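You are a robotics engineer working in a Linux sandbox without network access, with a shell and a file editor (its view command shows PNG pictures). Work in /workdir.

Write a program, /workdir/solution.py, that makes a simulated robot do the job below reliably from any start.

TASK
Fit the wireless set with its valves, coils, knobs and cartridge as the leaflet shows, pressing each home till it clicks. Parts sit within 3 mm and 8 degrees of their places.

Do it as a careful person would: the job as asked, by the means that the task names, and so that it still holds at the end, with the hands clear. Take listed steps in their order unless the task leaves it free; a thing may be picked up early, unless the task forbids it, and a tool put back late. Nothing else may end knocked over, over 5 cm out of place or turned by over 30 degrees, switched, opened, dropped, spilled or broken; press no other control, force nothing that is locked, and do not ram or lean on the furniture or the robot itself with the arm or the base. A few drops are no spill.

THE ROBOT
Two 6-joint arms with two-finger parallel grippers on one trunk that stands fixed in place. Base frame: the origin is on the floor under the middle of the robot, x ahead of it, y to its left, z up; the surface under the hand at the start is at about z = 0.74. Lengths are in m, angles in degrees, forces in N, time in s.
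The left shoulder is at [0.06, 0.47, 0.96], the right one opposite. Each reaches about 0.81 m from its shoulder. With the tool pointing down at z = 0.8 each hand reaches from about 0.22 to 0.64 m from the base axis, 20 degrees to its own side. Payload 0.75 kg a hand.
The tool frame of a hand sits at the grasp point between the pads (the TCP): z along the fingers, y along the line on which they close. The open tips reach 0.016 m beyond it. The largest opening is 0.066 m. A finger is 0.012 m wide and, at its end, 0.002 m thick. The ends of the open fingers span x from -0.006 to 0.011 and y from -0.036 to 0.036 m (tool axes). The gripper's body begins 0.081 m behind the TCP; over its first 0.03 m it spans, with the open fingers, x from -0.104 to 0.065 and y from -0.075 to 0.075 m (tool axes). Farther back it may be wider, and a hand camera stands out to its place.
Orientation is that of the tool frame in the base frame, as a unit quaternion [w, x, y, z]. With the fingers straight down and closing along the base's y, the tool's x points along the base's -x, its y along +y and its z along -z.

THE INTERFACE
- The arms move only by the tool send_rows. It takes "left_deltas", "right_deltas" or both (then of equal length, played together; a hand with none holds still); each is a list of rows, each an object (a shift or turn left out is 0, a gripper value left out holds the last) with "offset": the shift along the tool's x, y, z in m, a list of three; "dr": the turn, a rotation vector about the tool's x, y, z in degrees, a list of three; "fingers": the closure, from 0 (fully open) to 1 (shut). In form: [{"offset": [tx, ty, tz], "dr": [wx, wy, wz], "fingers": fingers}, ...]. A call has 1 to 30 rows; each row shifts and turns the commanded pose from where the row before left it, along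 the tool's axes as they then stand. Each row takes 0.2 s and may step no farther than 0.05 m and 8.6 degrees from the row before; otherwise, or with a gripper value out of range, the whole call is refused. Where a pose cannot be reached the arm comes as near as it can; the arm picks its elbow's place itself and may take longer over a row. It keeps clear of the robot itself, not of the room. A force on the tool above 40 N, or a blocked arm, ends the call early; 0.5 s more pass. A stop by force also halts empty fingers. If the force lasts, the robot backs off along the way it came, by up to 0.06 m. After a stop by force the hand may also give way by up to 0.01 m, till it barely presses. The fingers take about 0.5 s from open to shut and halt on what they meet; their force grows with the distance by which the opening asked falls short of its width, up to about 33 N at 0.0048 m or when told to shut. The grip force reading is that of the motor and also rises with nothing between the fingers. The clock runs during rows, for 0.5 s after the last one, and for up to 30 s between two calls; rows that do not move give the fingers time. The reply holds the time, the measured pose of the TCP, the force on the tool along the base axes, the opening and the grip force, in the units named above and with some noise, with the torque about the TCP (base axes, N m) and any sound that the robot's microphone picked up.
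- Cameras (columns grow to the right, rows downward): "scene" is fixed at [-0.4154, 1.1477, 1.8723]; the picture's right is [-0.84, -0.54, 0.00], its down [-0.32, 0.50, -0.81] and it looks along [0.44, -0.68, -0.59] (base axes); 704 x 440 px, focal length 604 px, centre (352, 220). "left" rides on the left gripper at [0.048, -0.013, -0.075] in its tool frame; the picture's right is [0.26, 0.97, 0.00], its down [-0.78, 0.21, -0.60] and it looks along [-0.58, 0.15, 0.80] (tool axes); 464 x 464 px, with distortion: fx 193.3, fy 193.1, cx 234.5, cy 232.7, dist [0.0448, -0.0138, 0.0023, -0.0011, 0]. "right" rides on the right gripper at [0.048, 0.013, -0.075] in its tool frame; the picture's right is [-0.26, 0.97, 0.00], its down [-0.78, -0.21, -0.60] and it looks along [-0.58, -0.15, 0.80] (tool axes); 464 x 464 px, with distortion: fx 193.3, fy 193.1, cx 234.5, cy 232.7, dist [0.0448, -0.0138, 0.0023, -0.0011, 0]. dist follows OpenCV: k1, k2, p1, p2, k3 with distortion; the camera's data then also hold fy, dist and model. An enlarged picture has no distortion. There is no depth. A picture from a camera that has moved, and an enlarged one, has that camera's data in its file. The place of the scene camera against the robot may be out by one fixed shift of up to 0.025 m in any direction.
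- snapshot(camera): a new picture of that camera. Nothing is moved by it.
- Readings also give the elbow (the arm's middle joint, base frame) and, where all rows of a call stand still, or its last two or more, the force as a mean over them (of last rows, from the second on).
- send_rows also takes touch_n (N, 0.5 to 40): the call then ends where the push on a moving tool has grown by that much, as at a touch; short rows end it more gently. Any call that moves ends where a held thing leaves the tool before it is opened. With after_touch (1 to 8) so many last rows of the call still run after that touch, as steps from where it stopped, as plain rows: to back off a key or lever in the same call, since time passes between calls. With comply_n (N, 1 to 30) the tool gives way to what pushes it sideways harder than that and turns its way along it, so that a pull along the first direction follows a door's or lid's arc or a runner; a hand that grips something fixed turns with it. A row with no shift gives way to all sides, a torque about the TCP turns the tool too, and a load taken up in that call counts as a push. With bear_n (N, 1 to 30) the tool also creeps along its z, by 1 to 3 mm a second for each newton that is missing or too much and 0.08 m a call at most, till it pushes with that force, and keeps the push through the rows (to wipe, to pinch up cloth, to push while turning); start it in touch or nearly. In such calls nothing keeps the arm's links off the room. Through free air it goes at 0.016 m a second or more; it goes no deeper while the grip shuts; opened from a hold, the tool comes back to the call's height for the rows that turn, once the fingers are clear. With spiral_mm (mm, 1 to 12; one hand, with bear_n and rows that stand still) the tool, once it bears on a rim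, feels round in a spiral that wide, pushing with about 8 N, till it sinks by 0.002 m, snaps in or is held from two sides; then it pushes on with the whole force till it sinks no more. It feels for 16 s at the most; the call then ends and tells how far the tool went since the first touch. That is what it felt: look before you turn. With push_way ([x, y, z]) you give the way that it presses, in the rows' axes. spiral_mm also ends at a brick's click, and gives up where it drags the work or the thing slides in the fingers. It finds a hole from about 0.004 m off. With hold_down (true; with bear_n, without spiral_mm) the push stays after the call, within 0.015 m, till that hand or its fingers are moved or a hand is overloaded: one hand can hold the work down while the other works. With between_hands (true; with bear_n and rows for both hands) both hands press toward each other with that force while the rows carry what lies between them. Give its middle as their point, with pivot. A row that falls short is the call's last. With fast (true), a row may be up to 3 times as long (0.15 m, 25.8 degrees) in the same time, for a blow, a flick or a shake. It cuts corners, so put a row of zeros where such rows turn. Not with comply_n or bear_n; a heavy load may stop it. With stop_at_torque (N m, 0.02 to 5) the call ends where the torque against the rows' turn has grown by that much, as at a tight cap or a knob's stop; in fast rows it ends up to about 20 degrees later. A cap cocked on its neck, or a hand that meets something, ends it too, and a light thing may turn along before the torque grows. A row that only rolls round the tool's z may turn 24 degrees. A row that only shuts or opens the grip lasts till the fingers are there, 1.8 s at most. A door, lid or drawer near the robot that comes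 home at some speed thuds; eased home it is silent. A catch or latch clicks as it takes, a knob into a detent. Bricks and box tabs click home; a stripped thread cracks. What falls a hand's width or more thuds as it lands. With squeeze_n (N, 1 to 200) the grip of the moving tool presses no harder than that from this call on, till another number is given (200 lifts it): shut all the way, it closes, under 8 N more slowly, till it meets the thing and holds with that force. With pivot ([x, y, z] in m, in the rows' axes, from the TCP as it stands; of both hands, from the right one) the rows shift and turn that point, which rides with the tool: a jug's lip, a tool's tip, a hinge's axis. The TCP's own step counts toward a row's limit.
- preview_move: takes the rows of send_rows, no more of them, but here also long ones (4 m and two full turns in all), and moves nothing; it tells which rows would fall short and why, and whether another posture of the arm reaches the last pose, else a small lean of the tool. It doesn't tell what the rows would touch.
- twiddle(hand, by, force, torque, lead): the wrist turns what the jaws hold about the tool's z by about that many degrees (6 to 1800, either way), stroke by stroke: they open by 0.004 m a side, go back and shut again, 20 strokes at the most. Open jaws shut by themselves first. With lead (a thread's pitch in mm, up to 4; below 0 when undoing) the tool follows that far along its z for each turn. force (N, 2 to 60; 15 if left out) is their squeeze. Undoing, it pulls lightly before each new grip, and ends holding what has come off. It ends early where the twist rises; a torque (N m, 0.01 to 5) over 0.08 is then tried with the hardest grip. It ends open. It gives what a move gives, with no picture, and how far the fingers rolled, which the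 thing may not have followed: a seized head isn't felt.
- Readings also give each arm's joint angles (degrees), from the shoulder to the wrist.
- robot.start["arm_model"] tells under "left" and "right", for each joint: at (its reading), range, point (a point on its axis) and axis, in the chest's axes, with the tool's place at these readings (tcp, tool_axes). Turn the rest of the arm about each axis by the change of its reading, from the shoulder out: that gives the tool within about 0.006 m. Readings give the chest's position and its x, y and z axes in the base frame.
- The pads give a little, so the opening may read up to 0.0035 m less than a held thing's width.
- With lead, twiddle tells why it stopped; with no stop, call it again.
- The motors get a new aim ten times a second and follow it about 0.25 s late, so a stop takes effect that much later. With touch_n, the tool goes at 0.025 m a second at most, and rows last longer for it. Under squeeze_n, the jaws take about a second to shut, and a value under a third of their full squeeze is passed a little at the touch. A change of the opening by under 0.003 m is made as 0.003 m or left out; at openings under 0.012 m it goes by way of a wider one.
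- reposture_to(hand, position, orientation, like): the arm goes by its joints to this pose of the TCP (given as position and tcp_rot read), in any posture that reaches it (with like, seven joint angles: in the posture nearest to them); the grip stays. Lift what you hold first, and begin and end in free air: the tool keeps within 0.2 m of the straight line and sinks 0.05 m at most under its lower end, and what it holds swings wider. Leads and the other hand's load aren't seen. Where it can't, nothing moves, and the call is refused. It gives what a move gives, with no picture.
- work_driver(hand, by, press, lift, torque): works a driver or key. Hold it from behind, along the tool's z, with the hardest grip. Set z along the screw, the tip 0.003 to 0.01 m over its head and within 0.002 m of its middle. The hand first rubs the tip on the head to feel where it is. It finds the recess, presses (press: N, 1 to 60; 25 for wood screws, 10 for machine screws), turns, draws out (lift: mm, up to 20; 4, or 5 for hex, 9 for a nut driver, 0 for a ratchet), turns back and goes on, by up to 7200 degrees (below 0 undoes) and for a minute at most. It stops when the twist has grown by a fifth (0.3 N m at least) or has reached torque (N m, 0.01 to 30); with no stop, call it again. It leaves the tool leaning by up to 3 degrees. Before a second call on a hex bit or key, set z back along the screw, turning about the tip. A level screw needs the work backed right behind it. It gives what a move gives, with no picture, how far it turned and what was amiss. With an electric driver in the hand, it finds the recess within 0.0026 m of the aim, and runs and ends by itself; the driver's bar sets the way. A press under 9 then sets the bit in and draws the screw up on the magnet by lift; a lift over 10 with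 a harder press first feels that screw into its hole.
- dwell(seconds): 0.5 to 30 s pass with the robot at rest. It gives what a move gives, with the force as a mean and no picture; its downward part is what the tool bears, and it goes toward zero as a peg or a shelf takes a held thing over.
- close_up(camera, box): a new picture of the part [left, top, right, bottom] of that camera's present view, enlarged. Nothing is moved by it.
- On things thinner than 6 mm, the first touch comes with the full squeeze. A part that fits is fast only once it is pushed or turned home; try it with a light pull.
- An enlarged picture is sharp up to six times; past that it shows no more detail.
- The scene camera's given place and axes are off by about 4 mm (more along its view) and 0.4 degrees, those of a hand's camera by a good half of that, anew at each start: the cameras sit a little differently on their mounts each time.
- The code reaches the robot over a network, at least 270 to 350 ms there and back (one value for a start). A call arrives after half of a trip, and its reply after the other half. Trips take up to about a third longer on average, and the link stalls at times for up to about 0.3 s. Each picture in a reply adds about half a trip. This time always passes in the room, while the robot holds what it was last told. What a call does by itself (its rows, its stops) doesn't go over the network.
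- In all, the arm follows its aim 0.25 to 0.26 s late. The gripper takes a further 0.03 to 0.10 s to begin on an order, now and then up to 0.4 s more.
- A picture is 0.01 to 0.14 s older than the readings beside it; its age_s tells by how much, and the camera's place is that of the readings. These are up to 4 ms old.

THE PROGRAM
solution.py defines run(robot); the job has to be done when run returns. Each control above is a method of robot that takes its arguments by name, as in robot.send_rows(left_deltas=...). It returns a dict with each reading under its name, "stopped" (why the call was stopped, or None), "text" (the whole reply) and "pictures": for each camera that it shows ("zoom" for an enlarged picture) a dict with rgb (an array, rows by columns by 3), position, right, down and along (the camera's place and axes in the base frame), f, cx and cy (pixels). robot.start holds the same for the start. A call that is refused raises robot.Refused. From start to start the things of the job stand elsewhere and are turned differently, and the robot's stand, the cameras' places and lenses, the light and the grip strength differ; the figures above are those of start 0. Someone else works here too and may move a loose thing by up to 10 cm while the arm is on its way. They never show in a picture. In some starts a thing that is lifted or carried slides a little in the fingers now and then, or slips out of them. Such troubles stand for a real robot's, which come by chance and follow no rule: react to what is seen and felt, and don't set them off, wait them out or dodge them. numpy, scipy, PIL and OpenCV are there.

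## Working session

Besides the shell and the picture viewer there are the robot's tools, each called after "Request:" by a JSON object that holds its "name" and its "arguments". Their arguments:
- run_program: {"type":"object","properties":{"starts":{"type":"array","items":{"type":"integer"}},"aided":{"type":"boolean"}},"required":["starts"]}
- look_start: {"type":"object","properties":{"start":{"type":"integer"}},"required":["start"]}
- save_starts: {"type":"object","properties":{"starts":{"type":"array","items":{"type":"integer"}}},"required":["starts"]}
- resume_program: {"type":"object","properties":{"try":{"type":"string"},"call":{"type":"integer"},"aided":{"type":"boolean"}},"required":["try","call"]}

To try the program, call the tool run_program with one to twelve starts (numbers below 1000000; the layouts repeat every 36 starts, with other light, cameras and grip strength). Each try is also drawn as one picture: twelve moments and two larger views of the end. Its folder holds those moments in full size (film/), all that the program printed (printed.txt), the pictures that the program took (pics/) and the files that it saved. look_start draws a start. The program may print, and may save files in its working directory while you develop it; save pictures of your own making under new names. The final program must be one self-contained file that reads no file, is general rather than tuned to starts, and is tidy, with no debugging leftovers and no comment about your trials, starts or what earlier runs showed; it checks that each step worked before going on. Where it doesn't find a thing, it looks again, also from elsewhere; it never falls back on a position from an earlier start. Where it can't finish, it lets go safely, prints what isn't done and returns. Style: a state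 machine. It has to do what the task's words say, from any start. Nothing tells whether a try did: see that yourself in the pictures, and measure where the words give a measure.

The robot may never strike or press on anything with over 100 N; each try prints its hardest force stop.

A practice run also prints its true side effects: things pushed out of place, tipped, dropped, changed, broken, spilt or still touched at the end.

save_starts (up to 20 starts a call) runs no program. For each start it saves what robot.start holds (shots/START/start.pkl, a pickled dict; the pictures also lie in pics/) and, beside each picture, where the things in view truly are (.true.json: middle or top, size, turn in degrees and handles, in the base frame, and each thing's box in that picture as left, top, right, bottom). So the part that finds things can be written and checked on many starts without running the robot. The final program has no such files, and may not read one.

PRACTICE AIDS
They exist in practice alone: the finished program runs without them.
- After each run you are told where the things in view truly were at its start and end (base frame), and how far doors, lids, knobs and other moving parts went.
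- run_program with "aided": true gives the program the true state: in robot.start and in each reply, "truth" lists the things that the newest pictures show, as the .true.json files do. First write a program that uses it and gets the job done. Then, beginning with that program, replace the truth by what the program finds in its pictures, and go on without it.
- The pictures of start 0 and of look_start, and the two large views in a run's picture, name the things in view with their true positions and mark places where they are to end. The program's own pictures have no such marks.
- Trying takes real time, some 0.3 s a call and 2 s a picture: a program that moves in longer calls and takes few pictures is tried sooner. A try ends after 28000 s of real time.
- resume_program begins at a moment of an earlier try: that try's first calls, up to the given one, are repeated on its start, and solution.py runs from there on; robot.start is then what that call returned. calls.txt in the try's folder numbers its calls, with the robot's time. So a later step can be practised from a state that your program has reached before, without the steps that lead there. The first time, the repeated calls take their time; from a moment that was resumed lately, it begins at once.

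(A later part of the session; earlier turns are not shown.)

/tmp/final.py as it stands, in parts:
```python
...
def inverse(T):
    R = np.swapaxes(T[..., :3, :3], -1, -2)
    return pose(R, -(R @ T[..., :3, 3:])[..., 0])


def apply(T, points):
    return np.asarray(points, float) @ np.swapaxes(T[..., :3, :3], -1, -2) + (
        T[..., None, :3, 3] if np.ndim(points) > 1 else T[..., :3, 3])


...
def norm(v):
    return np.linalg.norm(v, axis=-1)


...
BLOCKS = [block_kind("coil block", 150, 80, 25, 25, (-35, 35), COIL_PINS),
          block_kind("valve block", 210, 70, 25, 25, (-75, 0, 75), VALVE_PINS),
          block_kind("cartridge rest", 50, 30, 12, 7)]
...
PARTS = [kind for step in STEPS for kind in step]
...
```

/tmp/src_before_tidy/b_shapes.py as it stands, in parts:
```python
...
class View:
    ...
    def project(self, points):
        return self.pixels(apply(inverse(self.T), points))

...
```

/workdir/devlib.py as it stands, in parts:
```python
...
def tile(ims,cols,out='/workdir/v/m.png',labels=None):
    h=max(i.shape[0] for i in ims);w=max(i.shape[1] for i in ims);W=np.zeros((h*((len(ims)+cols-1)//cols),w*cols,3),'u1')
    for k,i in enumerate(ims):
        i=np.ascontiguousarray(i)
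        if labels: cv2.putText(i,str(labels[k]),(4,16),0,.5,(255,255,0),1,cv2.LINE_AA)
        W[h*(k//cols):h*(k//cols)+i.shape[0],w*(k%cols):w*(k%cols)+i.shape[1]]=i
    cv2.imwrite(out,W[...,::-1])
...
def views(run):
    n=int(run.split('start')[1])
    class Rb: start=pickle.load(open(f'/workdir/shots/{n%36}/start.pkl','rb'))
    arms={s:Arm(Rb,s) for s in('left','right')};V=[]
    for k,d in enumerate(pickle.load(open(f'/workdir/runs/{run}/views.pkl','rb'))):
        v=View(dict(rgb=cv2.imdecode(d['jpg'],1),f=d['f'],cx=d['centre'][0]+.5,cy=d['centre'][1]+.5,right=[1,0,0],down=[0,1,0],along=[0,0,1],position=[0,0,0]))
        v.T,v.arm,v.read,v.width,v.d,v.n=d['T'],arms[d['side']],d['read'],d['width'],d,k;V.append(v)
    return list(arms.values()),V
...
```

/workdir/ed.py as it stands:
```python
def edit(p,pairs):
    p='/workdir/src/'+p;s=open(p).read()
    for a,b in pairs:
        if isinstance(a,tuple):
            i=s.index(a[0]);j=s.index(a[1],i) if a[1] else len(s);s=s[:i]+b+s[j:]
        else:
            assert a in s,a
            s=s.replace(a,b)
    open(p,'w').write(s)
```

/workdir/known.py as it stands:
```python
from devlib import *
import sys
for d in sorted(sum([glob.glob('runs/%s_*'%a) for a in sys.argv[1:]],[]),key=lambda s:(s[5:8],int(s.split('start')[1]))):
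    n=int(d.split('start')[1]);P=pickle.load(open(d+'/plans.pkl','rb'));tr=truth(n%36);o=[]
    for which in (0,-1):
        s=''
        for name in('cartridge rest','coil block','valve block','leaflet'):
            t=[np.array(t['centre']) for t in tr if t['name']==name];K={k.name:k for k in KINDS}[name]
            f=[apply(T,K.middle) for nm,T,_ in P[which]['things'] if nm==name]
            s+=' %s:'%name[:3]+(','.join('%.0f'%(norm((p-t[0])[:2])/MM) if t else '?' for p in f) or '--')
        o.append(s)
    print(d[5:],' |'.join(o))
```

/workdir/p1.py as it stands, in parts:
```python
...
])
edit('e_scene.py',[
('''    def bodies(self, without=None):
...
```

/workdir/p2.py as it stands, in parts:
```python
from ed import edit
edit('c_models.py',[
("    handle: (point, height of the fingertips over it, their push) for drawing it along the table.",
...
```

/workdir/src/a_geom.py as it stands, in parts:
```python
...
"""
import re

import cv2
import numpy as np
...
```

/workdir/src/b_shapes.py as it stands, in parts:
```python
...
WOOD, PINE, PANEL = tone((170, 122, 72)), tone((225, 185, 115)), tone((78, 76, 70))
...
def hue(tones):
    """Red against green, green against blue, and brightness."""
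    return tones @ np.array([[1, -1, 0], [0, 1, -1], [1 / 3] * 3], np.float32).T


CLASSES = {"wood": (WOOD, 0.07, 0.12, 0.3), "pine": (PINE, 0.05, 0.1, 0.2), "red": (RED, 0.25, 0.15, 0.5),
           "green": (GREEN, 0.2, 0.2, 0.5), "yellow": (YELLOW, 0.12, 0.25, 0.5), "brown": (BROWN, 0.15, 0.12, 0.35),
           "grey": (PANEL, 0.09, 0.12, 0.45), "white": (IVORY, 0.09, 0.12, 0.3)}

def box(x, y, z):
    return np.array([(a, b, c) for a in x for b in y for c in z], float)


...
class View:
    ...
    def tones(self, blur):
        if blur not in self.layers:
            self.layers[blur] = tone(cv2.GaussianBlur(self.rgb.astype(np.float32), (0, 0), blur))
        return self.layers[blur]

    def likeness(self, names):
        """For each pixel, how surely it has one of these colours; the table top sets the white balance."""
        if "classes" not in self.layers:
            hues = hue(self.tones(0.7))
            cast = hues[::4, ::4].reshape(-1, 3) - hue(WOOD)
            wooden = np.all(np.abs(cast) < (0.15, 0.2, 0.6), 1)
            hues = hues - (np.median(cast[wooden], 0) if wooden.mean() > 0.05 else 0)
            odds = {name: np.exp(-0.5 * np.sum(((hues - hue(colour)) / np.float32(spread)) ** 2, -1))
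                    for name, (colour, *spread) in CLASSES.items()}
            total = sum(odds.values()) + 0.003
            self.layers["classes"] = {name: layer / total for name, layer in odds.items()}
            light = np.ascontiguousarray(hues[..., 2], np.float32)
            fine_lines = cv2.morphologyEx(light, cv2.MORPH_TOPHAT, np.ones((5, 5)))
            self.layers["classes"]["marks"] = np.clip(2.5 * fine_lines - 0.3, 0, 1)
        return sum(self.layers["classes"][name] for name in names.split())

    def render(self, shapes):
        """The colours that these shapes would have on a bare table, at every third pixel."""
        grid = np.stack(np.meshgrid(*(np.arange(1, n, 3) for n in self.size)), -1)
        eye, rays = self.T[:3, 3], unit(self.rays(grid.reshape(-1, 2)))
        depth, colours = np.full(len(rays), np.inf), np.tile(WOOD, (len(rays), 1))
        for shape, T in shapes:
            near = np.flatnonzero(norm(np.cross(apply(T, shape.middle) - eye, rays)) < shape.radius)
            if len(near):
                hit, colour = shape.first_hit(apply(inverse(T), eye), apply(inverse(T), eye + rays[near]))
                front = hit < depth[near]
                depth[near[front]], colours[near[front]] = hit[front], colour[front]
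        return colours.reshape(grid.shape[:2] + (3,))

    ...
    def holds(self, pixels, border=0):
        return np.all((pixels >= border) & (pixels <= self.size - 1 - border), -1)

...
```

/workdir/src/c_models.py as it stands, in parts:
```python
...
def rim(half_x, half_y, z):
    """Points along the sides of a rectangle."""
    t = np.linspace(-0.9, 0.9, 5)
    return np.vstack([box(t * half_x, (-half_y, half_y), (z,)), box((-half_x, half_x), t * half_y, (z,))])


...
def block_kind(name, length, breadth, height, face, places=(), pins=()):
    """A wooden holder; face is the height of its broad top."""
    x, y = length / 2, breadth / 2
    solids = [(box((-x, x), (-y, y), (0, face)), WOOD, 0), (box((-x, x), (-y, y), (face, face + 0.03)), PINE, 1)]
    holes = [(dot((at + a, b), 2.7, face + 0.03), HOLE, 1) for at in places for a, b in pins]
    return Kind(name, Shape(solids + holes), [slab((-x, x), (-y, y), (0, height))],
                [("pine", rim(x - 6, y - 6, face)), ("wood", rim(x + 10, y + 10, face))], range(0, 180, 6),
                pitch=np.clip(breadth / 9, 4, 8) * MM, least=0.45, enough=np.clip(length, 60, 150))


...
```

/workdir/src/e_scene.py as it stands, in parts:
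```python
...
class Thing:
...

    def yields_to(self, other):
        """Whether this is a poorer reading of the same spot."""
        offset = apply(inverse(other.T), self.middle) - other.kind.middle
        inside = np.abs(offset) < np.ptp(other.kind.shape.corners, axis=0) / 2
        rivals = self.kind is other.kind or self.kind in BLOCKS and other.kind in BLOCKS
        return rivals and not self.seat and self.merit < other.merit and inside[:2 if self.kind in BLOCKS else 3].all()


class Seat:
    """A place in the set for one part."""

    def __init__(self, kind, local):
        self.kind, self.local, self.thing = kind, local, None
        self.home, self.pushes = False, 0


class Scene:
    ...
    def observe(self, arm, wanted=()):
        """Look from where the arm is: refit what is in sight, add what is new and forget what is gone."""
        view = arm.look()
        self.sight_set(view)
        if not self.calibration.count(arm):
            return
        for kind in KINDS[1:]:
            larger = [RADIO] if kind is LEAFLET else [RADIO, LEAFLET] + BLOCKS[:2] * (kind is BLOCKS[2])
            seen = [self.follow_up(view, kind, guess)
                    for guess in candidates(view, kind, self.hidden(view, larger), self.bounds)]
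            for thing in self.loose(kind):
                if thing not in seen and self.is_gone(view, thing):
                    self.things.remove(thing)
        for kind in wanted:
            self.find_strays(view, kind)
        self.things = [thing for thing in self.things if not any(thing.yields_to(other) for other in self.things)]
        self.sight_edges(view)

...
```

Request:
{"name": "run_program", "arguments": {"starts": [36,37,39,40,41,42,43,44]}}

```text
start 36: the program ran to its end; ended at 1021 s after 724 calls; force stops 0; side effects: none; picture: runs/042_start36/film.png
truly, at the start (base frame, m): wireless set middle [0.414, -0.041, 0.782], turned -94.0 degrees; radio valve middle [0.676, -0.481, 0.758], turned -41.0 degrees; radio valve middle [0.403, -0.458, 0.758], turned -50.0 degrees; radio valve middle [0.462, -0.536, 0.758], turned -84.0 degrees; red coil middle [0.326, 0.384, 0.749], turned 4.0 degrees; green coil middle [0.579, 0.128, 0.749], turned -155.0 degrees; tuning knob middle [0.373, 0.22, 0.751], turned 179.0 degrees; tuning knob middle [0.242, 0.245, 0.751], turned -23.0 degrees; yellow cartridge middle [0.34, -0.265, 0.746], turned -13.0 degrees; cartridge rest middle [0.38, -0.346, 0.746], turned -90.0 degrees; coil block middle [0.495, 0.264, 0.752], turned -90.0 degrees; valve block middle [0.594, -0.378, 0.752], turned -94.0 degrees
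truly, at the end (base frame, m): wireless set middle [0.414, -0.041, 0.782], turned -94.0 degrees; radio valve middle [0.454, -0.175, 0.857], turned 176.0 degrees; radio valve middle [0.465, -0.025, 0.857], turned 176.0 degrees; radio valve middle [0.458, -0.1, 0.858], turned 176.0 degrees; red coil middle [0.471, 0.107, 0.847], turned 86.0 degrees; green coil middle [0.467, 0.058, 0.847], turned 86.0 degrees; tuning knob middle [0.361, -0.142, 0.821], turned -80.0 degrees; tuning knob middle [0.377, 0.067, 0.821], turned -124.0 degrees; yellow cartridge middle [0.369, -0.038, 0.816], turned -94.0 degrees; cartridge rest middle [0.38, -0.346, 0.746], turned -90.0 degrees

start 37: the program ran to its end; ended at 1270 s after 858 calls; force stops 0; side effects: none; picture: runs/042_start37/film.png
truly, at the start (base frame, m): wireless set middle [0.431, -0.049, 0.782], turned -89.0 degrees; radio valve middle [0.319, -0.337, 0.758], turned 106.0 degrees; radio valve middle [0.587, -0.308, 0.758], turned -15.0 degrees; radio valve middle [0.567, -0.457, 0.758], turned -10.0 degrees; red coil middle [0.648, 0.239, 0.749], turned -106.0 degrees; green coil middle [0.275, 0.332, 0.749], turned 154.0 degrees; tuning knob middle [0.431, 0.331, 0.751], turned 62.0 degrees; tuning knob middle [0.298, 0.251, 0.751], turned 161.0 degrees; yellow cartridge middle [0.366, -0.43, 0.746], turned 133.0 degrees; cartridge rest middle [0.381, -0.346, 0.746], turned -92.0 degrees; valve block middle [0.49, -0.381, 0.752], turned -90.0 degrees; coil block middle [0.558, 0.279, 0.752], turned -81.0 degrees; leaflet middle [0.751, -0.081, 0.873], turned -94.0 degrees
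truly, at the end (base frame, m): wireless set middle [0.431, -0.049, 0.782], turned -89.0 degrees; radio valve middle [0.483, -0.178, 0.857], turned -179.0 degrees; radio valve middle [0.482, -0.103, 0.857], turned -179.0 degrees; radio valve middle [0.48, -0.028, 0.857], turned -179.0 degrees; red coil middle [0.473, 0.104, 0.847], turned 91.0 degrees; green coil middle [0.474, 0.055, 0.847], turned 91.0 degrees; tuning knob middle [0.388, -0.155, 0.821], turned 52.0 degrees; tuning knob middle [0.384, 0.055, 0.821], turned 62.0 degrees; cartridge rest middle [0.381, -0.346, 0.746], turned -92.0 degrees; valve block middle [0.49, -0.381, 0.752], turned -90.0 degrees

start 39: the program ran to its end; ended at 1132 s after 777 calls; force stops 0; side effects: none; picture: runs/042_start39/film.png
truly, at the start (base frame, m): wireless set middle [0.44, -0.046, 0.782], turned -90.0 degrees; radio valve middle [0.55, -0.527, 0.757], turned -147.0 degrees; radio valve middle [0.34, -0.287, 0.758], turned 17.0 degrees; radio valve middle [0.618, -0.436, 0.758], turned 5.0 degrees; red coil middle [0.359, 0.37, 0.749], turned -101.0 degrees; green coil middle [0.37, 0.274, 0.749], turned 62.0 degrees; tuning knob middle [0.574, 0.395, 0.751], turned 119.0 degrees; tuning knob middle [0.236, 0.108, 0.751], turned 174.0 degrees; yellow cartridge middle [0.25, -0.033, 0.746], turned -179.0 degrees; coil block middle [0.495, 0.264, 0.752], turned -90.0 degrees; cartridge rest middle [0.38, -0.346, 0.746], turned -90.0 degrees; leaflet middle [0.669, 0.065, 0.873], turned -90.0 degrees
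truly, at the end (base frame, m): wireless set middle [0.44, -0.046, 0.782], turned -90.0 degrees; radio valve middle [0.49, -0.102, 0.857], turned -90.0 degrees; radio valve middle [0.49, -0.176, 0.857], turned -90.0 degrees; radio valve middle [0.491, -0.026, 0.857], turned 180.0 degrees; red coil middle [0.485, 0.106, 0.847], turned 90.0 degrees; green coil middle [0.485, 0.057, 0.847], turned 91.0 degrees; tuning knob middle [0.395, 0.059, 0.821], turned 29.0 degrees; tuning knob middle [0.395, -0.151, 0.821], turned 120.0 degrees; yellow cartridge middle [0.395, -0.047, 0.816], turned -90.0 degrees; cartridge rest middle [0.38, -0.346, 0.746], turned -90.0 degrees

start 40: the program ran to its end; ended at 3476 s after 2130 calls; force stops 0; side effects: none; picture: runs/042_start40/film.png
truly, at the start (base frame, m): wireless set middle [0.359, -0.089, 0.782], turned 91.0 degrees; radio valve middle [0.453, -0.584, 0.758], turned 135.0 degrees; radio valve middle [0.366, -0.486, 0.758], turned -134.0 degrees; radio valve middle [0.575, -0.228, 0.758], turned 113.0 degrees; red coil middle [0.502, 0.34, 0.749], turned 34.0 degrees; green coil middle [0.541, -0.066, 0.749], turned -119.0 degrees; tuning knob middle [0.603, 0.194, 0.751], turned 136.0 degrees; tuning knob middle [0.547, 0.064, 0.751], turned 94.0 degrees; yellow cartridge middle [0.347, -0.336, 0.746], turned 19.0 degrees; coil block middle [0.495, 0.214, 0.752], turned -90.0 degrees; cartridge rest middle [0.38, -0.396, 0.746], turned -90.0 degrees; valve block middle [0.49, -0.431, 0.752], turned -90.0 degrees
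truly, at the end (base frame, m): wireless set middle [0.354, -0.091, 0.782], turned 90.0 degrees; radio valve middle [0.305, -0.111, 0.858], turned 180.0 degrees; radio valve middle [0.305, -0.036, 0.857], turned 180.0 degrees; radio valve middle [0.305, 0.039, 0.857], turned 180.0 degrees; red coil middle [0.309, -0.243, 0.847], turned 89.0 degrees; green coil middle [0.309, -0.194, 0.847], turned 88.0 degrees; tuning knob middle [0.399, -0.196, 0.821], turned 135.0 degrees; tuning knob middle [0.4, 0.014, 0.821], turned -6.0 degrees; yellow cartridge middle [0.399, -0.09, 0.816], turned 90.0 degrees; cartridge rest middle [0.38, -0.396, 0.746], turned -90.0 degrees; valve block middle [0.49, -0.431, 0.752], turned -90.0 degrees
Giving up: a part cannot be found.
Not done: a green coil is not pressed home.

start 41: the program ran to its end; ended at 1402 s after 951 calls; force stops 0; side effects: none; picture: runs/042_start41/film.png
truly, at the start (base frame, m): wireless set middle [0.416, -0.092, 0.782], turned 176.0 degrees; radio valve middle [0.292, -0.288, 0.758], turned 115.0 degrees; radio valve middle [0.414, -0.381, 0.758], turned -27.0 degrees; radio valve middle [0.405, -0.527, 0.757], turned -166.0 degrees; red coil middle [0.378, 0.34, 0.749], turned -97.0 degrees; green coil middle [0.509, 0.244, 0.749], turned -3.0 degrees; tuning knob middle [0.325, 0.196, 0.751], turned -54.0 degrees; tuning knob middle [0.567, 0.138, 0.751], turned 108.0 degrees; yellow cartridge middle [0.554, -0.381, 0.746], turned -115.0 degrees; coil block middle [0.427, 0.194, 0.752], turned -88.0 degrees; cartridge rest middle [0.374, -0.345, 0.746], turned -93.0 degrees; valve block middle [0.473, -0.419, 0.752], turned -88.0 degrees
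truly, at the end (base frame, m): wireless set middle [0.416, -0.092, 0.782], turned 176.0 degrees; radio valve middle [0.283, -0.134, 0.857], turned 176.0 degrees; radio valve middle [0.358, -0.138, 0.857], turned -94.0 degrees; radio valve middle [0.433, -0.144, 0.857], turned 86.0 degrees; red coil middle [0.565, -0.148, 0.847], turned 178.0 degrees; green coil middle [0.516, -0.145, 0.847], turned 177.0 degrees; tuning knob middle [0.315, -0.04, 0.821], turned 116.0 degrees; tuning knob middle [0.524, -0.055, 0.821], turned 136.0 degrees; yellow cartridge middle [0.419, -0.048, 0.817], turned -4.0 degrees; cartridge rest middle [0.374, -0.345, 0.746], turned -93.0 degrees; coil block middle [0.427, 0.194, 0.752], turned -88.0 degrees; valve block middle [0.473, -0.419, 0.752], turned -88.0 degrees

start 42: the program ran to its end; ended at 1209 s after 833 calls; force stops 0; side effects: none; picture: runs/042_start42/film.png
truly, at the start (base frame, m): wireless set middle [0.414, 0.049, 0.782], turned 1.0 degrees; radio valve middle [0.401, -0.279, 0.758], turned -67.0 degrees; radio valve middle [0.314, -0.38, 0.757], turned -88.0 degrees; radio valve middle [0.607, -0.254, 0.758], turned -143.0 degrees; red coil middle [0.418, 0.383, 0.749], turned -170.0 degrees; green coil middle [0.628, 0.231, 0.749], turned 68.0 degrees; tuning knob middle [0.323, 0.226, 0.751], turned -103.0 degrees; tuning knob middle [0.653, 0.307, 0.751], turned 163.0 degrees; yellow cartridge middle [0.485, -0.184, 0.746], turned -93.0 degrees; cartridge rest middle [0.381, -0.346, 0.746], turned -90.0 degrees; valve block middle [0.518, -0.342, 0.752], turned -99.0 degrees; leaflet middle [0.76, -0.061, 0.873], turned -89.0 degrees; coil block middle [0.563, 0.279, 0.752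], turned -92.0 degrees
truly, at the end (base frame, m): wireless set middle [0.414, 0.049, 0.782], turned 1.0 degrees; radio valve middle [0.468, 0.1, 0.857], turned -179.0 degrees; radio valve middle [0.543, 0.1, 0.857], turned -179.0 degrees; radio valve middle [0.393, 0.096, 0.858], turned -89.0 degrees; red coil middle [0.261, 0.091, 0.847], turned 180.0 degrees; green coil middle [0.31, 0.092, 0.847], turned -179.0 degrees; tuning knob middle [0.309, 0.002, 0.821], turned -90.0 degrees; tuning knob middle [0.519, 0.005, 0.821], turned 121.0 degrees; yellow cartridge middle [0.415, 0.004, 0.816], turned 1.0 degrees; cartridge rest middle [0.381, -0.346, 0.746], turned -90.0 degrees

start 43: the program ran to its end; ended at 1203 s after 832 calls; force stops 0; side effects: none; picture: runs/042_start43/film.png
truly, at the start (base frame, m): wireless set middle [0.4, -0.059, 0.782], turned -94.0 degrees; radio valve middle [0.605, -0.289, 0.758], turned -64.0 degrees; radio valve middle [0.311, -0.338, 0.757], turned 129.0 degrees; radio valve middle [0.579, -0.412, 0.758], turned 30.0 degrees; red coil middle [0.587, 0.397, 0.749], turned 89.0 degrees; green coil middle [0.575, 0.227, 0.749], turned 72.0 degrees; tuning knob middle [0.278, 0.196, 0.751], turned -150.0 degrees; tuning knob middle [0.388, 0.278, 0.751], turned 1.0 degrees; yellow cartridge middle [0.385, -0.469, 0.746], turned -175.0 degrees; cartridge rest middle [0.385, -0.346, 0.746], turned -93.0 degrees; valve block middle [0.526, -0.418, 0.752], turned -81.0 degrees
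truly, at the end (base frame, m): wireless set middle [0.4, -0.059, 0.782], turned -94.0 degrees; radio valve middle [0.446, -0.118, 0.857], turned 176.0 degrees; radio valve middle [0.441, -0.193, 0.857], turned -94.0 degrees; radio valve middle [0.452, -0.043, 0.857], turned 176.0 degrees; red coil middle [0.456, 0.089, 0.847], turned 86.0 degrees; green coil middle [0.453, 0.04, 0.847], turned 85.0 degrees; tuning knob middle [0.363, 0.049, 0.821], turned 115.0 degrees; tuning knob middle [0.348, -0.161, 0.821], turned -84.0 degrees; yellow cartridge middle [0.355, -0.056, 0.816], turned 86.0 degrees; cartridge rest middle [0.385, -0.346, 0.746], turned -93.0 degrees; coil block middle [0.495, 0.311, 0.752], turned -111.0 degrees

start 44: the program ran to its end; ended at 1069 s after 767 calls; force stops 0; side effects: none; picture: runs/042_start44/film.png
truly, at the start (base frame, m): wireless set middle [0.44, -0.046, 0.782], turned -90.0 degrees; radio valve middle [0.412, -0.513, 0.758], turned -128.0 degrees; radio valve middle [0.282, -0.211, 0.758], turned 41.0 degrees; radio valve middle [0.385, -0.437, 0.758], turned 102.0 degrees; red coil middle [0.365, 0.394, 0.749], turned 173.0 degrees; green coil middle [0.597, 0.008, 0.749], turned 15.0 degrees; tuning knob middle [0.388, 0.212, 0.751], turned 81.0 degrees; tuning knob middle [0.393, 0.304, 0.751], turned -5.0 degrees; yellow cartridge middle [0.586, -0.298, 0.746], turned -178.0 degrees; cartridge rest middle [0.38, -0.346, 0.746], turned -90.0 degrees; valve block middle [0.485, -0.373, 0.752], turned -93.0 degrees; coil block middle [0.495, 0.264, 0.752], turned -90.0 degrees
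truly, at the end (base frame, m): wireless set middle [0.439, -0.045, 0.782], turned -90.0 degrees; radio valve middle [0.489, -0.1, 0.857], turned -180.0 degrees; radio valve middle [0.489, -0.025, 0.857], turned -90.0 degrees; radio valve middle [0.49, -0.174, 0.857], turned -90.0 degrees; red coil middle [0.483, 0.107, 0.847], turned 90.0 degrees; green coil middle [0.483, 0.058, 0.847], turned 91.0 degrees; tuning knob middle [0.395, -0.151, 0.821], turned 149.0 degrees; tuning knob middle [0.393, 0.059, 0.821], turned -45.0 degrees; yellow cartridge middle [0.394, -0.046, 0.816], turned 90.0 degrees; cartridge rest middle [0.38, -0.346, 0.746], turned -90.0 degrees; valve block middle [0.485, -0.373, 0.752], turned -93.0 degrees; coil block middle [0.495, 0.264, 0.752], turned -90.0 degrees
```

```bash
cd /workdir; cp solution.py v/solution_042.py; ./sm.py 042; python3 known.py 042
```

```text
042_start36  Creppp* Klep* Klepp* >Gl_ Glep* Rlep* Vreepp* Vreep* Vreepp* I cpu104 | 
042_start37  Cr !cartridge has moved! CrS Cre* Klep* Klepp* >Rl_ >Gl_ Gleepp* Rlep* >Vr >Vr_ Vreeppp* Vreepp* Vreepp* I(z3.2 m0.68) cpu168 | 
042_start39  Cr Creee* Krepp* Kl Klepp* Glep* Rleeep* >Vr_ Vreppp* Vreep* Vreepp* I cpu137 | 
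042_start40  Crep* >Kl_ Klepp* Klepp* Rle* >Gr_ Gre×4p* >Vr_ Vreeepepp* Vreep* Vreeppp* I(z11.6 m0.52)(z3.1 m0.70)P(z-3.2 m0.88 no)(z-3.1 m0.89 no)P(z-2.9 m0.86 no)(z-3.2 m0.85 no)P(z-3.1 m0.86 no)(z-3. m0.87 no) Gr[pop]eepp*P(z-2.7 m0.85 no)(z-3.3 m0.88 no)P(z-2.7 m0.89 no)(z-3.3 m0.86 no)P(z-2.7 m0.85 no)(z-3.5 m0.87 no) Gr[pop]ep*P(z-2.5 m0.83 no)(z-3.4 m0.86 no)P(z-2.8 m0.87 no)(z-3.5 m0.87 no)P(z-2.8 m0.86 no)(z-3.4 m0.85 no) Gr[pop]epp*P(z-2.6 m0.83 no)(z-3.3 m0.84 no)P(z-2.7 m0.86 no)(z-3.5 m0.85 no)P(z-2.4 m0.81 no)(z-3.1 m0.86 no) Gr[pop]eepp*P(z-2.4 m0.81 no)(z-3.4 m0.85 no)P(z-2.4 m0.83 no)(z-3.6 m0.84 no)P(z-2.5 m0.82 no)(z-3.4 m0.85 no) Gr[pop]epp*P(z-2.6 m0.84 no)(z-2.8 m0.81 no)P(z-2.4 m0.83 no)(z-3.4 m0.82 no)P(z-2.3 m0.79 no)(z-2.8 m0.83 no) Gr !right arm was stopped:  7 (right hand): held thing left tool; commande!S×41 GrS×20 cpu566 | Giving up: a part cannot be found. / Not done: a green coil is not pressed home.
042_start41  Creeeppp* Klep* Klep* >Rl >Rl_ Rr !fingers missed red coil! >Rr >Rr_ Rreep* >Gl_ >Gr_ Grep* >Vr_ Vrep* Vreepp* Vreepeppp* I cpu187 | 
042_start42  Cre* Klep* Klepp* >Gl_ Glepp* Rlepp* >Vr_ >Vr_ Vrepp* Vreepepepepp* Vreep* I cpu165 | 
042_start43  Crep* Klepp* Kleppp* Gl !left arm was stopped: out of reach! Gl !fingers missed green coil! Gleep* Rlep* ~Vr~S >Vr_ Vreepp* Vreeppp* Vreepp* I(z3.1 m0.54) cpu156 | 
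042_start44  Creee* Klepp* Klepp* ~Gl~S >Gl_ Glep* Rleep* Vreepp*(z3.6 m0.50) Vreeppp* Vrepp* I(z1.6 m0.49) cpu127 | 
042_start36  car:10 coi:9 val:? lea:? | car:10 coi:7 val:? lea:?
042_start37  car:5 coi:5 val:5 lea:5 | car:6 coi:5 val:7 lea:5
042_start39  car:3 coi:3 val:? lea:4 | car:3 coi:3 val:? lea:4
042_start40  car:2 coi:1 val:1 lea:4 | car:6 coi:1 val:1 lea:6
042_start41  car:493,493,6 coi:5 val:7 lea:? | car:9,765 coi:2 val:6 lea:?
042_start42  car:4 coi:5 val:2 lea:? | car:1 coi:3 val:1 lea:?
042_start43  car:2 coi:-- val:2 lea:? | car:3 coi:-- val:2 lea:?
042_start44  car:7 coi:7 val:8 lea:? | car:9 coi:8 val:8 lea:?
```

```bash
cd /workdir; grep -n "CHECK\|PUSHED\|STATE inspect" runs/042_start40/trace.txt | sed -n 8,26p | cut -c1-140; echo; grep -n "measure.*rest" runs/042_start41/trace.txt | awk '$NF>0.4 || $NF=="known"' | cut -c1-110; echo;  grep -n "measure.*coil block" runs/042_start43/trace.txt | cut -c1-110; grep -n -B12 -A3 "TROUBLE" runs/042_start43/trace.txt | cut -c1-220
```

```text
897:   CHECK valve 411 [ 0.3  0.  -0.8 -0.   0.3  0.1] merit 0.58 clicked True
899:STATE inspect t=1233
902:   CHECK cartridge 413 [ 0.9  0.4  0.4 -0.6  0.6 -0.1] merit 0.92 clicked True
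905:   CHECK knob 415 [-0.1  0.1  0.7 -0.3  0.2 14.7] merit 0.82 clicked True
908:   CHECK knob 417 [ 0.1  0.   0.2 -0.2 -0.3 -5.4] merit 0.85 clicked True
911:   CHECK red coil 419 [-0.6  0.1 -2.  -0.8  1.  -1.7] merit 0.69 clicked True
914:   CHECK green coil 421 [-0.5  0.  11.6  0.3  0.8 -0.3] merit 0.52 clicked True
917:   CHECK valve 423 [ 0.1  0.   1.9  0.8 -0.6  0. ] merit 0.61 clicked True
920:   CHECK valve 425 [ 0.9 -0.7  3.1 -2.  -2.  -0.1] merit 0.70 clicked True
923:   CHECK valve 427 [-0.   0.3 -0.1 -0.9  0.4  0.1] merit 0.53 clicked True
928:   CHECK green coil 429 [ 0.1 -0.1 -3.2 -0.9  0.8 -1.1] merit 0.88 clicked False
938:   PUSHED height -3.8 False
940:   CHECK green coil 431 [ 0.   0.  -3.1 -0.9  0.6 -1. ] merit 0.89 clicked False
945:   CHECK green coil 433 [ 0.1 -0.1 -2.9 -0.9  0.8 -1. ] merit 0.86 clicked False
955:   PUSHED height -3.4 False
957:   CHECK green coil 435 [ 0.1 -0.  -3.2 -0.8  0.7 -1.1] merit 0.85 clicked False
962:   CHECK green coil 437 [ 0.1 -0.1 -3.1 -0.8  0.9 -1. ] merit 0.86 clicked False
972:   PUSHED height -3.4 False
974:   CHECK green coil 439 [ 0.1  0.  -3.  -0.8  0.7 -1. ] merit 0.87 clicked False

13:  measure 7 cartridge rest [449.4 145.7 743.2] merit 0.54 
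14:  measure 8 cartridge rest [449.2 145.8 743.6] merit 0.54 
52:  measure 37 cartridge rest [ 373.2 -348.4  741.5] merit 0.92 
328:  measure 154 cartridge rest [164.9 393.2 742.2] merit 0.65 
685:  measure 312 cartridge rest [ 365.  -346.2  741.6] merit 0.86 known

5:  measure 2 coil block [290.  332.  752.5] merit 0.00 
6:  measure 3 coil block [305.9 434.9 755.3] merit 0.02 
26:  measure 17 coil block [431.9 380.6 752.8] merit 0.00 
27:  measure 18 coil block [382.5 356.  752.5] merit 0.00 
40:  measure 28 coil block [286.6 490.6 758.5] merit 0.18 
41:  measure 29 coil block [286.5 340.  752.5] merit 0.00 
53:  measure 38 coil block [286.5 -44.  752.5] merit 0.00 
54:  measure 39 coil block [258.4  50.  753. ] merit 0.19 
80:  measure 59 coil block [ 523.4 -386.6  754.2] merit 0.52 
81:  measure 60 coil block [ 473.6 -358.7  752.2] merit 0.18 
96:  measure 72 coil block [ 520.7 -385.8  747.1] merit 0.72 
97:  measure 73 coil block [ 533.5 -443.3  756.1] merit 0.47 
148:  measure 84 coil block [ 540.4 -421.5  740.2] merit 0.34 
149:  measure 85 coil block [ 317.9 -395.4  752.9] merit 0.00 
208:  measure 113 coil block [376.1 408.6 755.9] merit 0.00 
263:  measure 137 coil block [392.2 427.3 758.3] merit 0.18 
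325:  measure 166 coil block [415.5 199.5 761.1] merit 0.14 
326:  measure 167 coil block [521.  370.7 751.8] merit 0.53 
352:  measure 181 coil block [401.5 261.5 752.5] merit 0.00 
353:  measure 182 coil block [467.6 209.6 751.2] merit 0.09 
369:  measure 195 coil block [361.5 277.5 752.5] merit 0.00 
370:  measure 196 coil block [520.6 394.2 757.9] merit 0.02 
394:  measure 209 coil block [425.5 269.5 752.5] merit 0.00 
395:  measure 210 coil block [361.5 253.5 752.5] merit 0.00 
470:  measure 246 coil block [385.5 421.5 752.5] merit 0.00 
471:  measure 247 coil block [377.5 357.5 752.5] merit 0.00 
539:  measure 278 coil block [ 523.4 -420.   743.7] merit 0.51 
552:  measure 287 coil block [ 235.2 -234.6  754.9] merit 0.02 
553:  measure 288 coil block [ 232.8 -321.9  752.6] merit 0.00 
585:  measure 301 coil block [ 529.6 -443.6  746.7] merit 0.63 
586:  measure 302 coil block [ 513.2 -346.4  745.4] merit 0.39 
666:  measure 338 coil block [ 476.1 -356.5  751.1] merit 0.22 
667:  measure 339 coil block [ 535.  -259.5  752.3] merit 0.01 
753:  measure 378 coil block [ 539.1 -461.3  749.7] merit 0.26 
754:  measure 379 coil block [ 560.5 -393.7  752.3] merit 0.12 
333-  measure 174 knob [509.  289.7 751.6] merit 0.00 
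334-  measure 175 green coil [572.5 228.9 750.4] merit 0.81 known
335-  measure 176 valve [541.9 360.1 756.7] merit 0.14 
336-  measure 177 valve [569.9 217.9 758.3] merit 0.03 
337-  measure 178 green coil [572.5 229.  750.4] merit 0.81 known
338-  planner 7
339-   grip left 0.3 opening 66 tilt 41 True
340-STATE grasp t=372
341-  measure 179 green coil [573.  229.  750.2] merit 0.79 known
342-at grip [ 11.7  -9.5 -12.1   3.4   2.7  -0.2] [ 1.2  3.2 23.9]
343-width 0.0 52.0
344-  reply ["left hand out of reach, approached as far as the arm can: row 1 (row 1: the arm can't take that pose from this posture; short by 0.0 m and 3.0 degrees)"]
345:TROUBLE the left arm was stopped: out of reach
346-STATE recover t=396
347-STATE plan t=401
348-  planner 8
--
375-  measure 201 knob [507.2 378.5 751. ] merit 0.00 
376-  measure 202 knob [485.4 390.  751.7] merit 0.00 
377-  measure 203 knob [591.3 403.6 752.2] merit 0.00 
378-  measure 204 valve [560.7 377.8 757.1] merit 0.08 
379-  measure 205 valve [519.3 292.  757.6] merit 0.00 
380-  measure 206 green coil [544.3 221.3 752. ] merit 0.78 known
381-  planner 10
382-   grip left 0.1 opening 66 tilt 41 True
383-STATE grasp t=421
384-  measure 207 green coil [543.9 222.6 750.2] merit 0.78 known
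385-at grip [  5.1  -5.7 -11.7   2.    1.    0.3] [ 4.7  1.4 17.4]
386-width 0.0 52.0
387:TROUBLE the fingers missed the green coil
388-STATE recover t=445
389-STATE plan t=448
390-  planner 11
```

```bash
cd /workdir; grep -n -B14 -A3 "TROUBLE" runs/042_start41/trace.txt | cut -c1-200; grep -n -B12 "TROUBLE" runs/042_start37/trace.txt | cut -c1-200
```

```text
423-  measure 196 coil block [424.9 125.5 754.7] merit 0.41 known
424-  measure 197 coil block [408.3 182.1 752.5] merit 0.09 known
425-  measure 198 valve block [419.6 166.6 753.1] merit 0.15 
426-  measure 199 valve block [301.6 191.  752.4] merit 0.00 
427-  measure 200 cartridge rest [278.5 217.5 743.5] merit 0.00 
428-  measure 201 cartridge rest [293.9 174.9 742.4] merit 0.00 
429-  measure 202 valve [317.4 149.6 757.3] merit 0.03 
430-  measure 203 red coil [318.7 133.1 752.9] merit 0.82 known
431-  planner 10
432-   grip right 2.4 opening 66 tilt 21 True
433-STATE grasp t=502
434-  measure 204 red coil [318.6 133.6 752.8] merit 0.84 known
435-at grip [ 1.4 -0.3 -2.6  0.2  0.2  0.1] [-1.2 -0.1  1.5]
436-width 39.2 52.0
437:TROUBLE the fingers missed the red coil
438-STATE recover t=521
439-STATE plan t=525
440-  planner 11
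170-  measure 88 valve block [ 285.  -375.8  753.3] merit 0.01 
171-  measure 89 valve block [ 364.7 -332.9  753.2] merit 0.02 
172-  measure 90 cartridge rest [ 375.3 -346.4  742.7] merit 0.85 known
173-  measure 91 cartridge rest [ 343.4 -357.9  744.8] merit 0.02 
174-  measure 92 cartridge [ 360.2 -431.1  746.6] merit 0.74 known
175-  measure 93 valve [ 310.5 -343.6  758.4] merit 0.05 known
176-  measure 94 cartridge [ 360.4 -431.   747.2] merit 0.70 known
177-  planner 1
178-   grip right 0.0 opening 29 tilt 17 True
179-STATE grasp t=144
180-  measure 95 cartridge [ 360.4 -431.   747.2] merit 0.00 known
181-  loosely 0.00
182:TROUBLE the cartridge has moved
```

```bash
cd /workdir; python3 - <<'E'
from devlib import *
arms,V=views('042_start43')
W=[v for v in V[:210] if v.f<200 and v.arm.side=='left']
W=[v for k,v in enumerate(W) if k==0 or norm(v.read-W[k-1].read)>.02]
p=np.array([.495,.311,.765]);W=[v for v in W if v.holds(v.project(p[None])[0],5)];print([v.n for v in W])
ims=[];L=[]
for v in W[:3]+[V[164],V[179]]:
    ims+=[v.rgb,(np.dstack([v.likeness('pine'),v.likeness('wood')*.5,v.likeness('white')])*255).astype('u1')];L+=[v.n,'']
tile([cv2.resize(i,(350,350)) for i in ims[:6]+[V[167].rgb,V[179].rgb]],4,labels=L[:6]+[167,179])
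E
```

```text
[0, 11, 16, 26, 112, 136, 165, 180, 194, 208]
```

View /workdir/v/m.png

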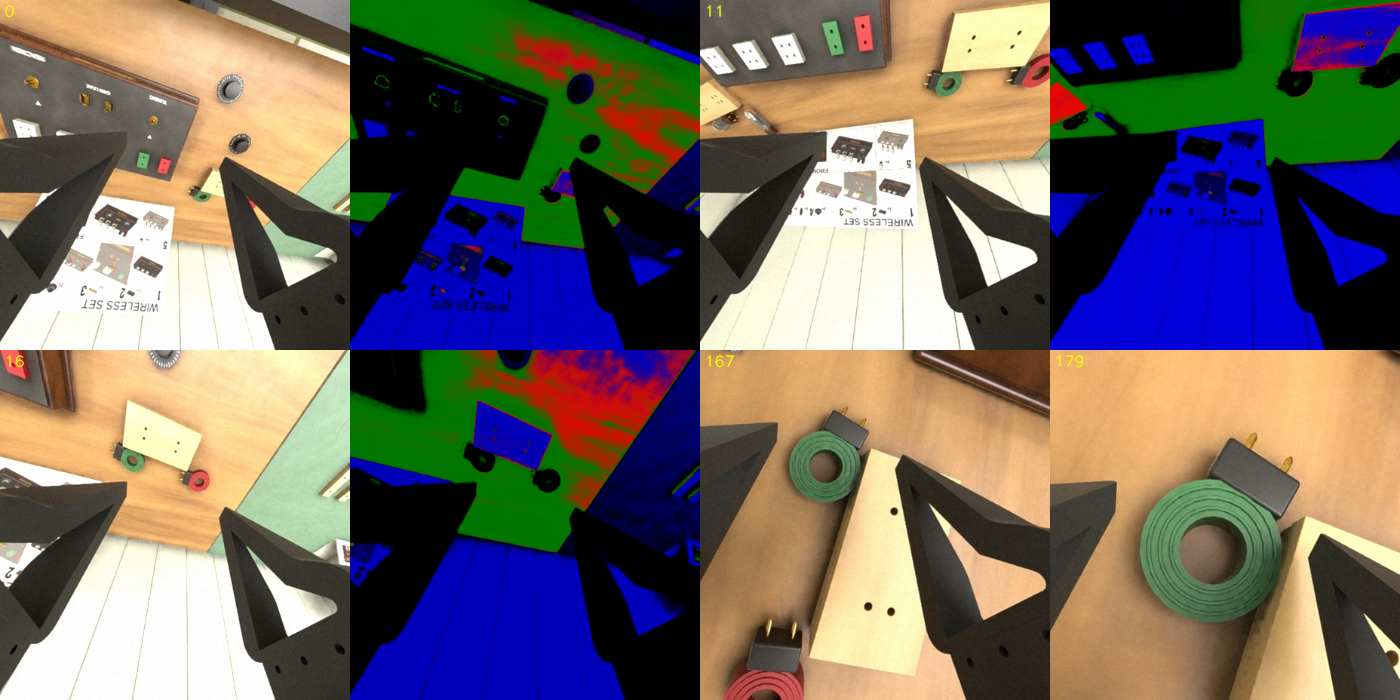

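```bash
cd /workdir; python3 - <<'E'
from ed import edit
edit('b_shapes.py',[(('    def likeness(self, names):','    def render'),'''    def likeness(self, names):
        """For each pixel, how surely it belongs to one of these classes."""
        return sum(self.classes[name] for name in names.split())

    @cached_property
    def classes(self):
        """The colour classes, with the table top as white balance; also fine marks and wood paler than the table."""
        hues = hue(self.tones(0.7))
        cast = hues[::4, ::4].reshape(-1, 3) - hue(WOOD)
        wooden = np.all(np.abs(cast) < (0.15, 0.2, 0.6), 1)
        hues = hues - (np.median(cast[wooden], 0) if wooden.mean() > 0.05 else 0)
        odds = {name: np.exp(-0.5 * np.sum(((hues - hue(colour)) / np.float32(spread)) ** 2, -1))
                for name, (colour, *spread) in CLASSES.items()}
        total = sum(odds.values()) + 0.003
        classes = {name: layer / total for name, layer in odds.items()}
        light, wood = np.ascontiguousarray(hues[..., 2], np.float32), classes["wood"] + classes["pine"]
        classes["marks"] = np.clip(2.5 * cv2.morphologyEx(light, cv2.MORPH_TOPHAT, np.ones((5, 5))) - 0.3, 0, 1)
        level = np.inf
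        for _ in range(3):
            weights = wood * (light < level + 0.1) + 1e-6
            level = blurred(light * weights, 32) / blurred(weights, 32)
        classes["pale"] = np.clip((light - level - 0.06) / 0.1, 0, 1) * (wood + classes["white"])
        classes["table"] = wood * (1 - classes["pale"])
        return classes

'''),
('def box(x, y, z):','''def blurred(layer, width):
    """A wide blur, worked out on every fourth pixel."""
    coarse = cv2.GaussianBlur(layer[::4, ::4].astype(np.float32), (0, 0), width / 4)
    return cv2.resize(coarse, layer.shape[::-1])


def box(x, y, z):''')])
edit('a_geom.py',[('import re\n','import re\nfrom functools import cached_property\n')])
edit('c_models.py',[('[("pine", rim(x - 6, y - 6, face)), ("wood", rim(x + 10, y + 10, face))]','[("pale", rim(x - 6, y - 6, face)), ("table", rim(x + 10, y + 10, face))]')])
E
python3 - <<'E'
from devlib import *
ims=[];L=[]
for run,ns in (('042_start43',(0,11,16,165)),('042_start41',(0,None)),('038_start2',(24,38)),('040_start29',(33,44)),('040_start34',(57,)),('038_start15',(46,))):
    arms,V=views(run)
    for n in ns:
        v=V[n] if n is not None else [v for v in V[:154] if v.f<200][-1]
        ims+=[v.rgb,(np.dstack([v.likeness('pale'),v.likeness('table')*.5,v.likeness('pale')*0])*255).astype('u1')];L+=['%s:%d'%(run[9:],v.n),'']
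tile([cv2.resize(i,(260,260)) for i in ims],6,labels=L)
E
```

```text
(no output)
```

View /workdir/v/m.png

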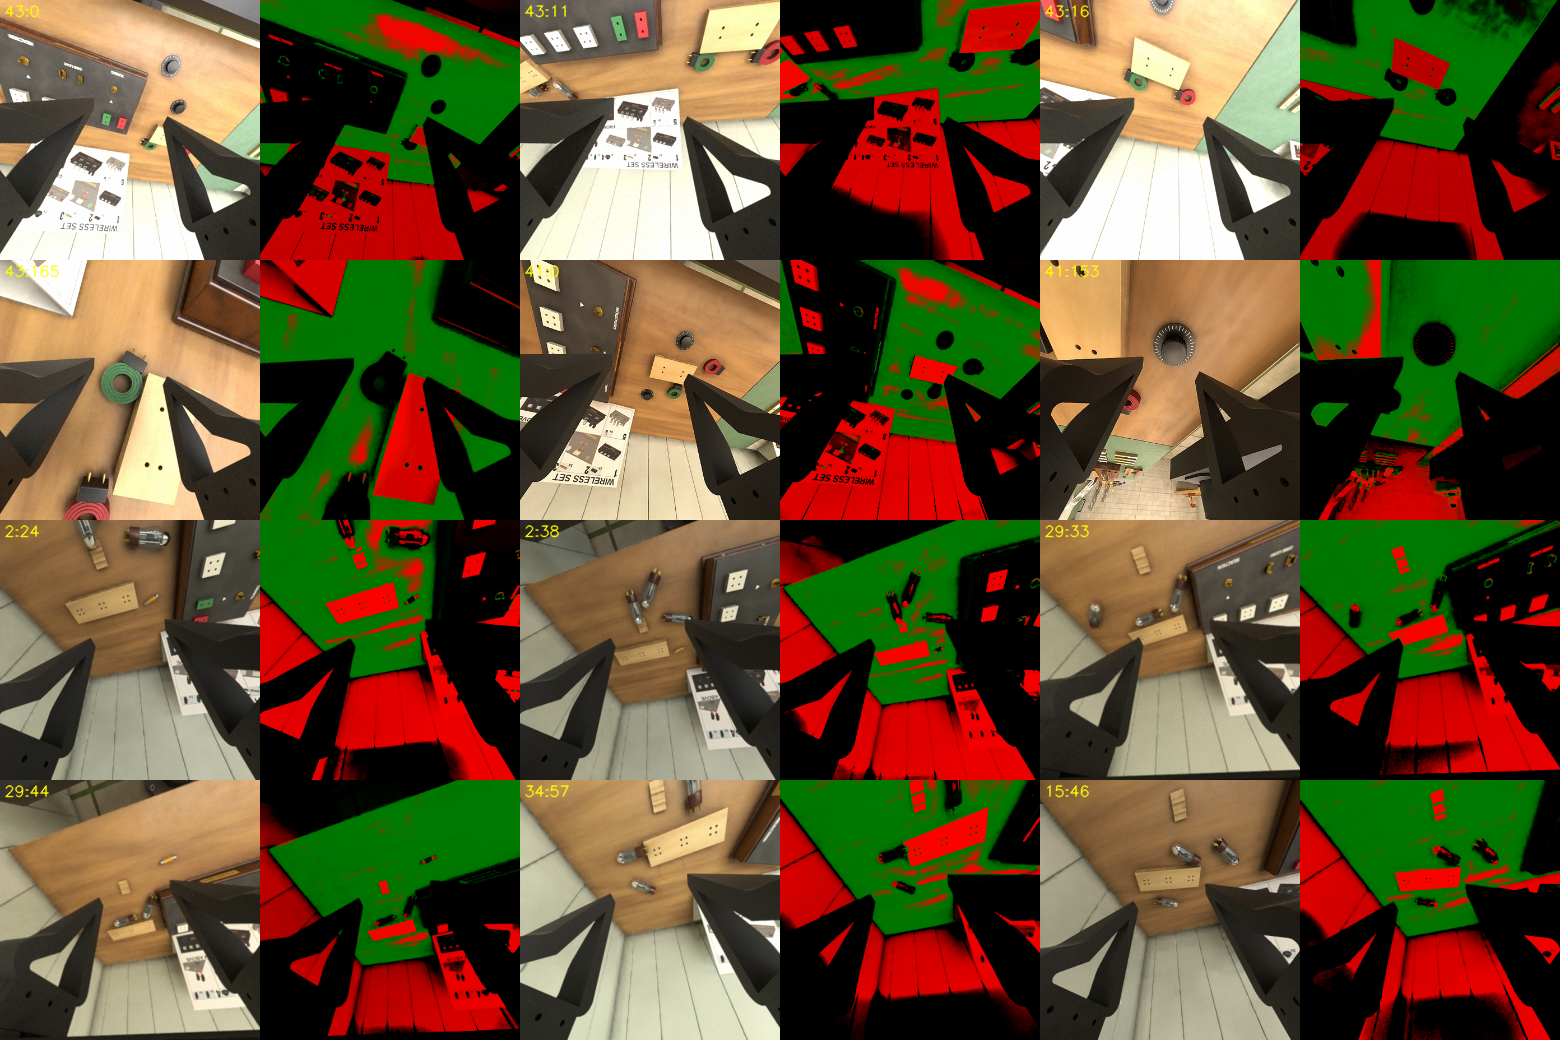

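```bash
cd /workdir; python3 - <<'E'
from ed import edit
edit('b_shapes.py',[("(light - level - 0.06) / 0.1","(light - level - 0.09) / 0.1")])
edit('e_scene.py',[(('    def yields_to(self, other):','\n\nclass Seat'),'''    def is_double_of(self, other):
        """Whether this is just another reading of that thing."""
        offset = apply(inverse(other.T), self.middle) - other.kind.middle
        inside = np.abs(offset) < np.ptp(other.kind.shape.corners, axis=0) / 2
        if self.kind in PARTS:
            return self.kind is other.kind and not self.seat and inside.all()
        return self.kind is other.kind or self.kind in BLOCKS and other.kind in BLOCKS and inside[:2].all()
'''),
('''        self.things = [thing for thing in self.things if not any(thing.yields_to(other) for other in self.things)]
''','''        ranked, self.things = sorted(self.things, key=lambda thing: -thing.merit), []
        for thing in ranked:
            if not any(thing.is_double_of(better) for better in self.things):
                self.things.append(thing)
''')])
E
(python3 fixtest.py 038 039 042_start3 > /tmp/a.txt 2>&1 &  python3 fixtest.py 040 041 042_start4 > /tmp/b.txt 2>&1; wait); cat /tmp/a.txt /tmp/b.txt | sed 's/   */  /g'
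```

```text
038_start2  lea:(80 -8)/0.74  coi:24/0.77  val:(54 -48)/0.74  car:--  36
038_start4  lea:21/0.82  coi:19/1.00  val:12/0.99  car:10/0.92  47
038_start5  lea:(75 -12)/0.82  coi:5/0.82  val:4/1.00  car:2/0.74  45
038_start9  lea:(76 -13)/0.87  coi:7/0.97  val:13/0.87  car:11/0.55  46
038_start10  lea:13/0.85  coi:8/0.71  val:7/1.00  car:6/0.79  47
038_start15  lea:(81 -1)/0.84  coi:2/0.98  val:7/0.64  car:7/0.73  38
039_start14  lea:3/0.87  coi:2/1.00  val:4/0.99  car:5/0.69  44
039_start16  lea:(75 -10)/0.66  coi:6/0.99  val:2/0.90  car:--  42
039_start18  lea:10/0.86  coi:8/0.72  val:6/1.00  car:6/0.82  44
039_start19  lea:13/0.83  coi:9/0.63  val:9/1.00  car:8/0.80  40
039_start20  lea:5/0.85  coi:4/0.90  val:2/1.00  car:2/0.83  44
039_start21  lea:(82 -0)/0.81  coi:10/0.98  val:(54 -44)/0.72  car:5/0.80  37
039_start22  lea:(76 -8)/0.79  coi:7/1.00  val:(57 -39)/1.00  car:4/0.78  33
039_start23  lea:23/0.92  coi:39/0.96  val:13/1.00  car:12/0.82  49
042_start36  lea:(78 1)/0.81  coi:10/0.93  val:(61 -38)/1.00  car:10/0.84  36
042_start37  lea:1/0.81  coi:4/0.87  val:7/0.71  car:5/0.82  42
042_start39  lea:5/0.79  coi:2/1.00  val:(51 -37)/1.00  car:2/0.84  47
040_start25  lea:(76 -17)/0.91  coi:9/0.71  val:5/1.00  car:3/0.87  46
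040_start26  lea:(75 -10)/0.79  coi:11/0.64  val:(55 -49)/0.83  car:7/0.62  39
040_start27  lea:10/0.80  coi:5/1.00  val:8/0.89  car:8/0.88  46
040_start28  lea:10/0.89  coi:12/0.97  val:5/0.99  car:4/0.85  48
040_start29  lea:(80 -8)/0.88  coi:5/0.92  val:(64 -47)/0.60  car:--  40
040_start30  lea:5/0.86  coi:5/0.86  val:2/1.00  car:2/0.88  52
040_start31  lea:4/0.78  coi:2/1.00  val:7/0.99  car:5/0.93  44
040_start32  lea:(76 -8)/0.87  coi:7/0.88  val:10/1.00  car:8/0.72  43
040_start33  lea:12/0.80  coi:10/0.99  val:9/0.99  car:8/0.80  41
040_start34  lea:(80 -5)/0.80  coi:5/1.00  val:8/0.89  car:6/0.48  40
041_start5  lea:(74 -11)/0.81  coi:3/0.81  val:3/0.99  car:2/0.71  40
041_start23  lea:10/0.94  coi:15/0.93  val:6/1.00  car:8/0.85  45
041_start27  lea:10/0.81  coi:6/1.00  val:8/1.00  car:8/0.79  43
041_start35  lea:(75 -10)/0.83  coi:3/0.77  val:7/1.00  car:6/0.57  45
041_start38  lea:(81 -11)/0.76  coi:12/1.00  val:(54 -49)/0.95  car:--  29
041_start65  lea:(80 -8)/0.77  coi:6/0.79  val:(64 -47)/0.84  car:4/0.80  35
042_start40  lea:5/0.77  coi:2/1.00  val:1/1.00  car:1/0.89  44
042_start41  lea:(75 -11)/0.79  coi:5/0.82  val:7/0.98  car:5/0.72  46
042_start42  lea:(77 -6)/0.78  coi:6/0.97  val:3/1.00  car:3/0.77  37
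042_start43  lea:(76 -4)/0.78  coi:5/1.00  val:2/0.75  car:3/0.79  38
042_start44  lea:(75 -9)/0.82  coi:7/1.00  val:9/0.76  car:8/0.67  47
```

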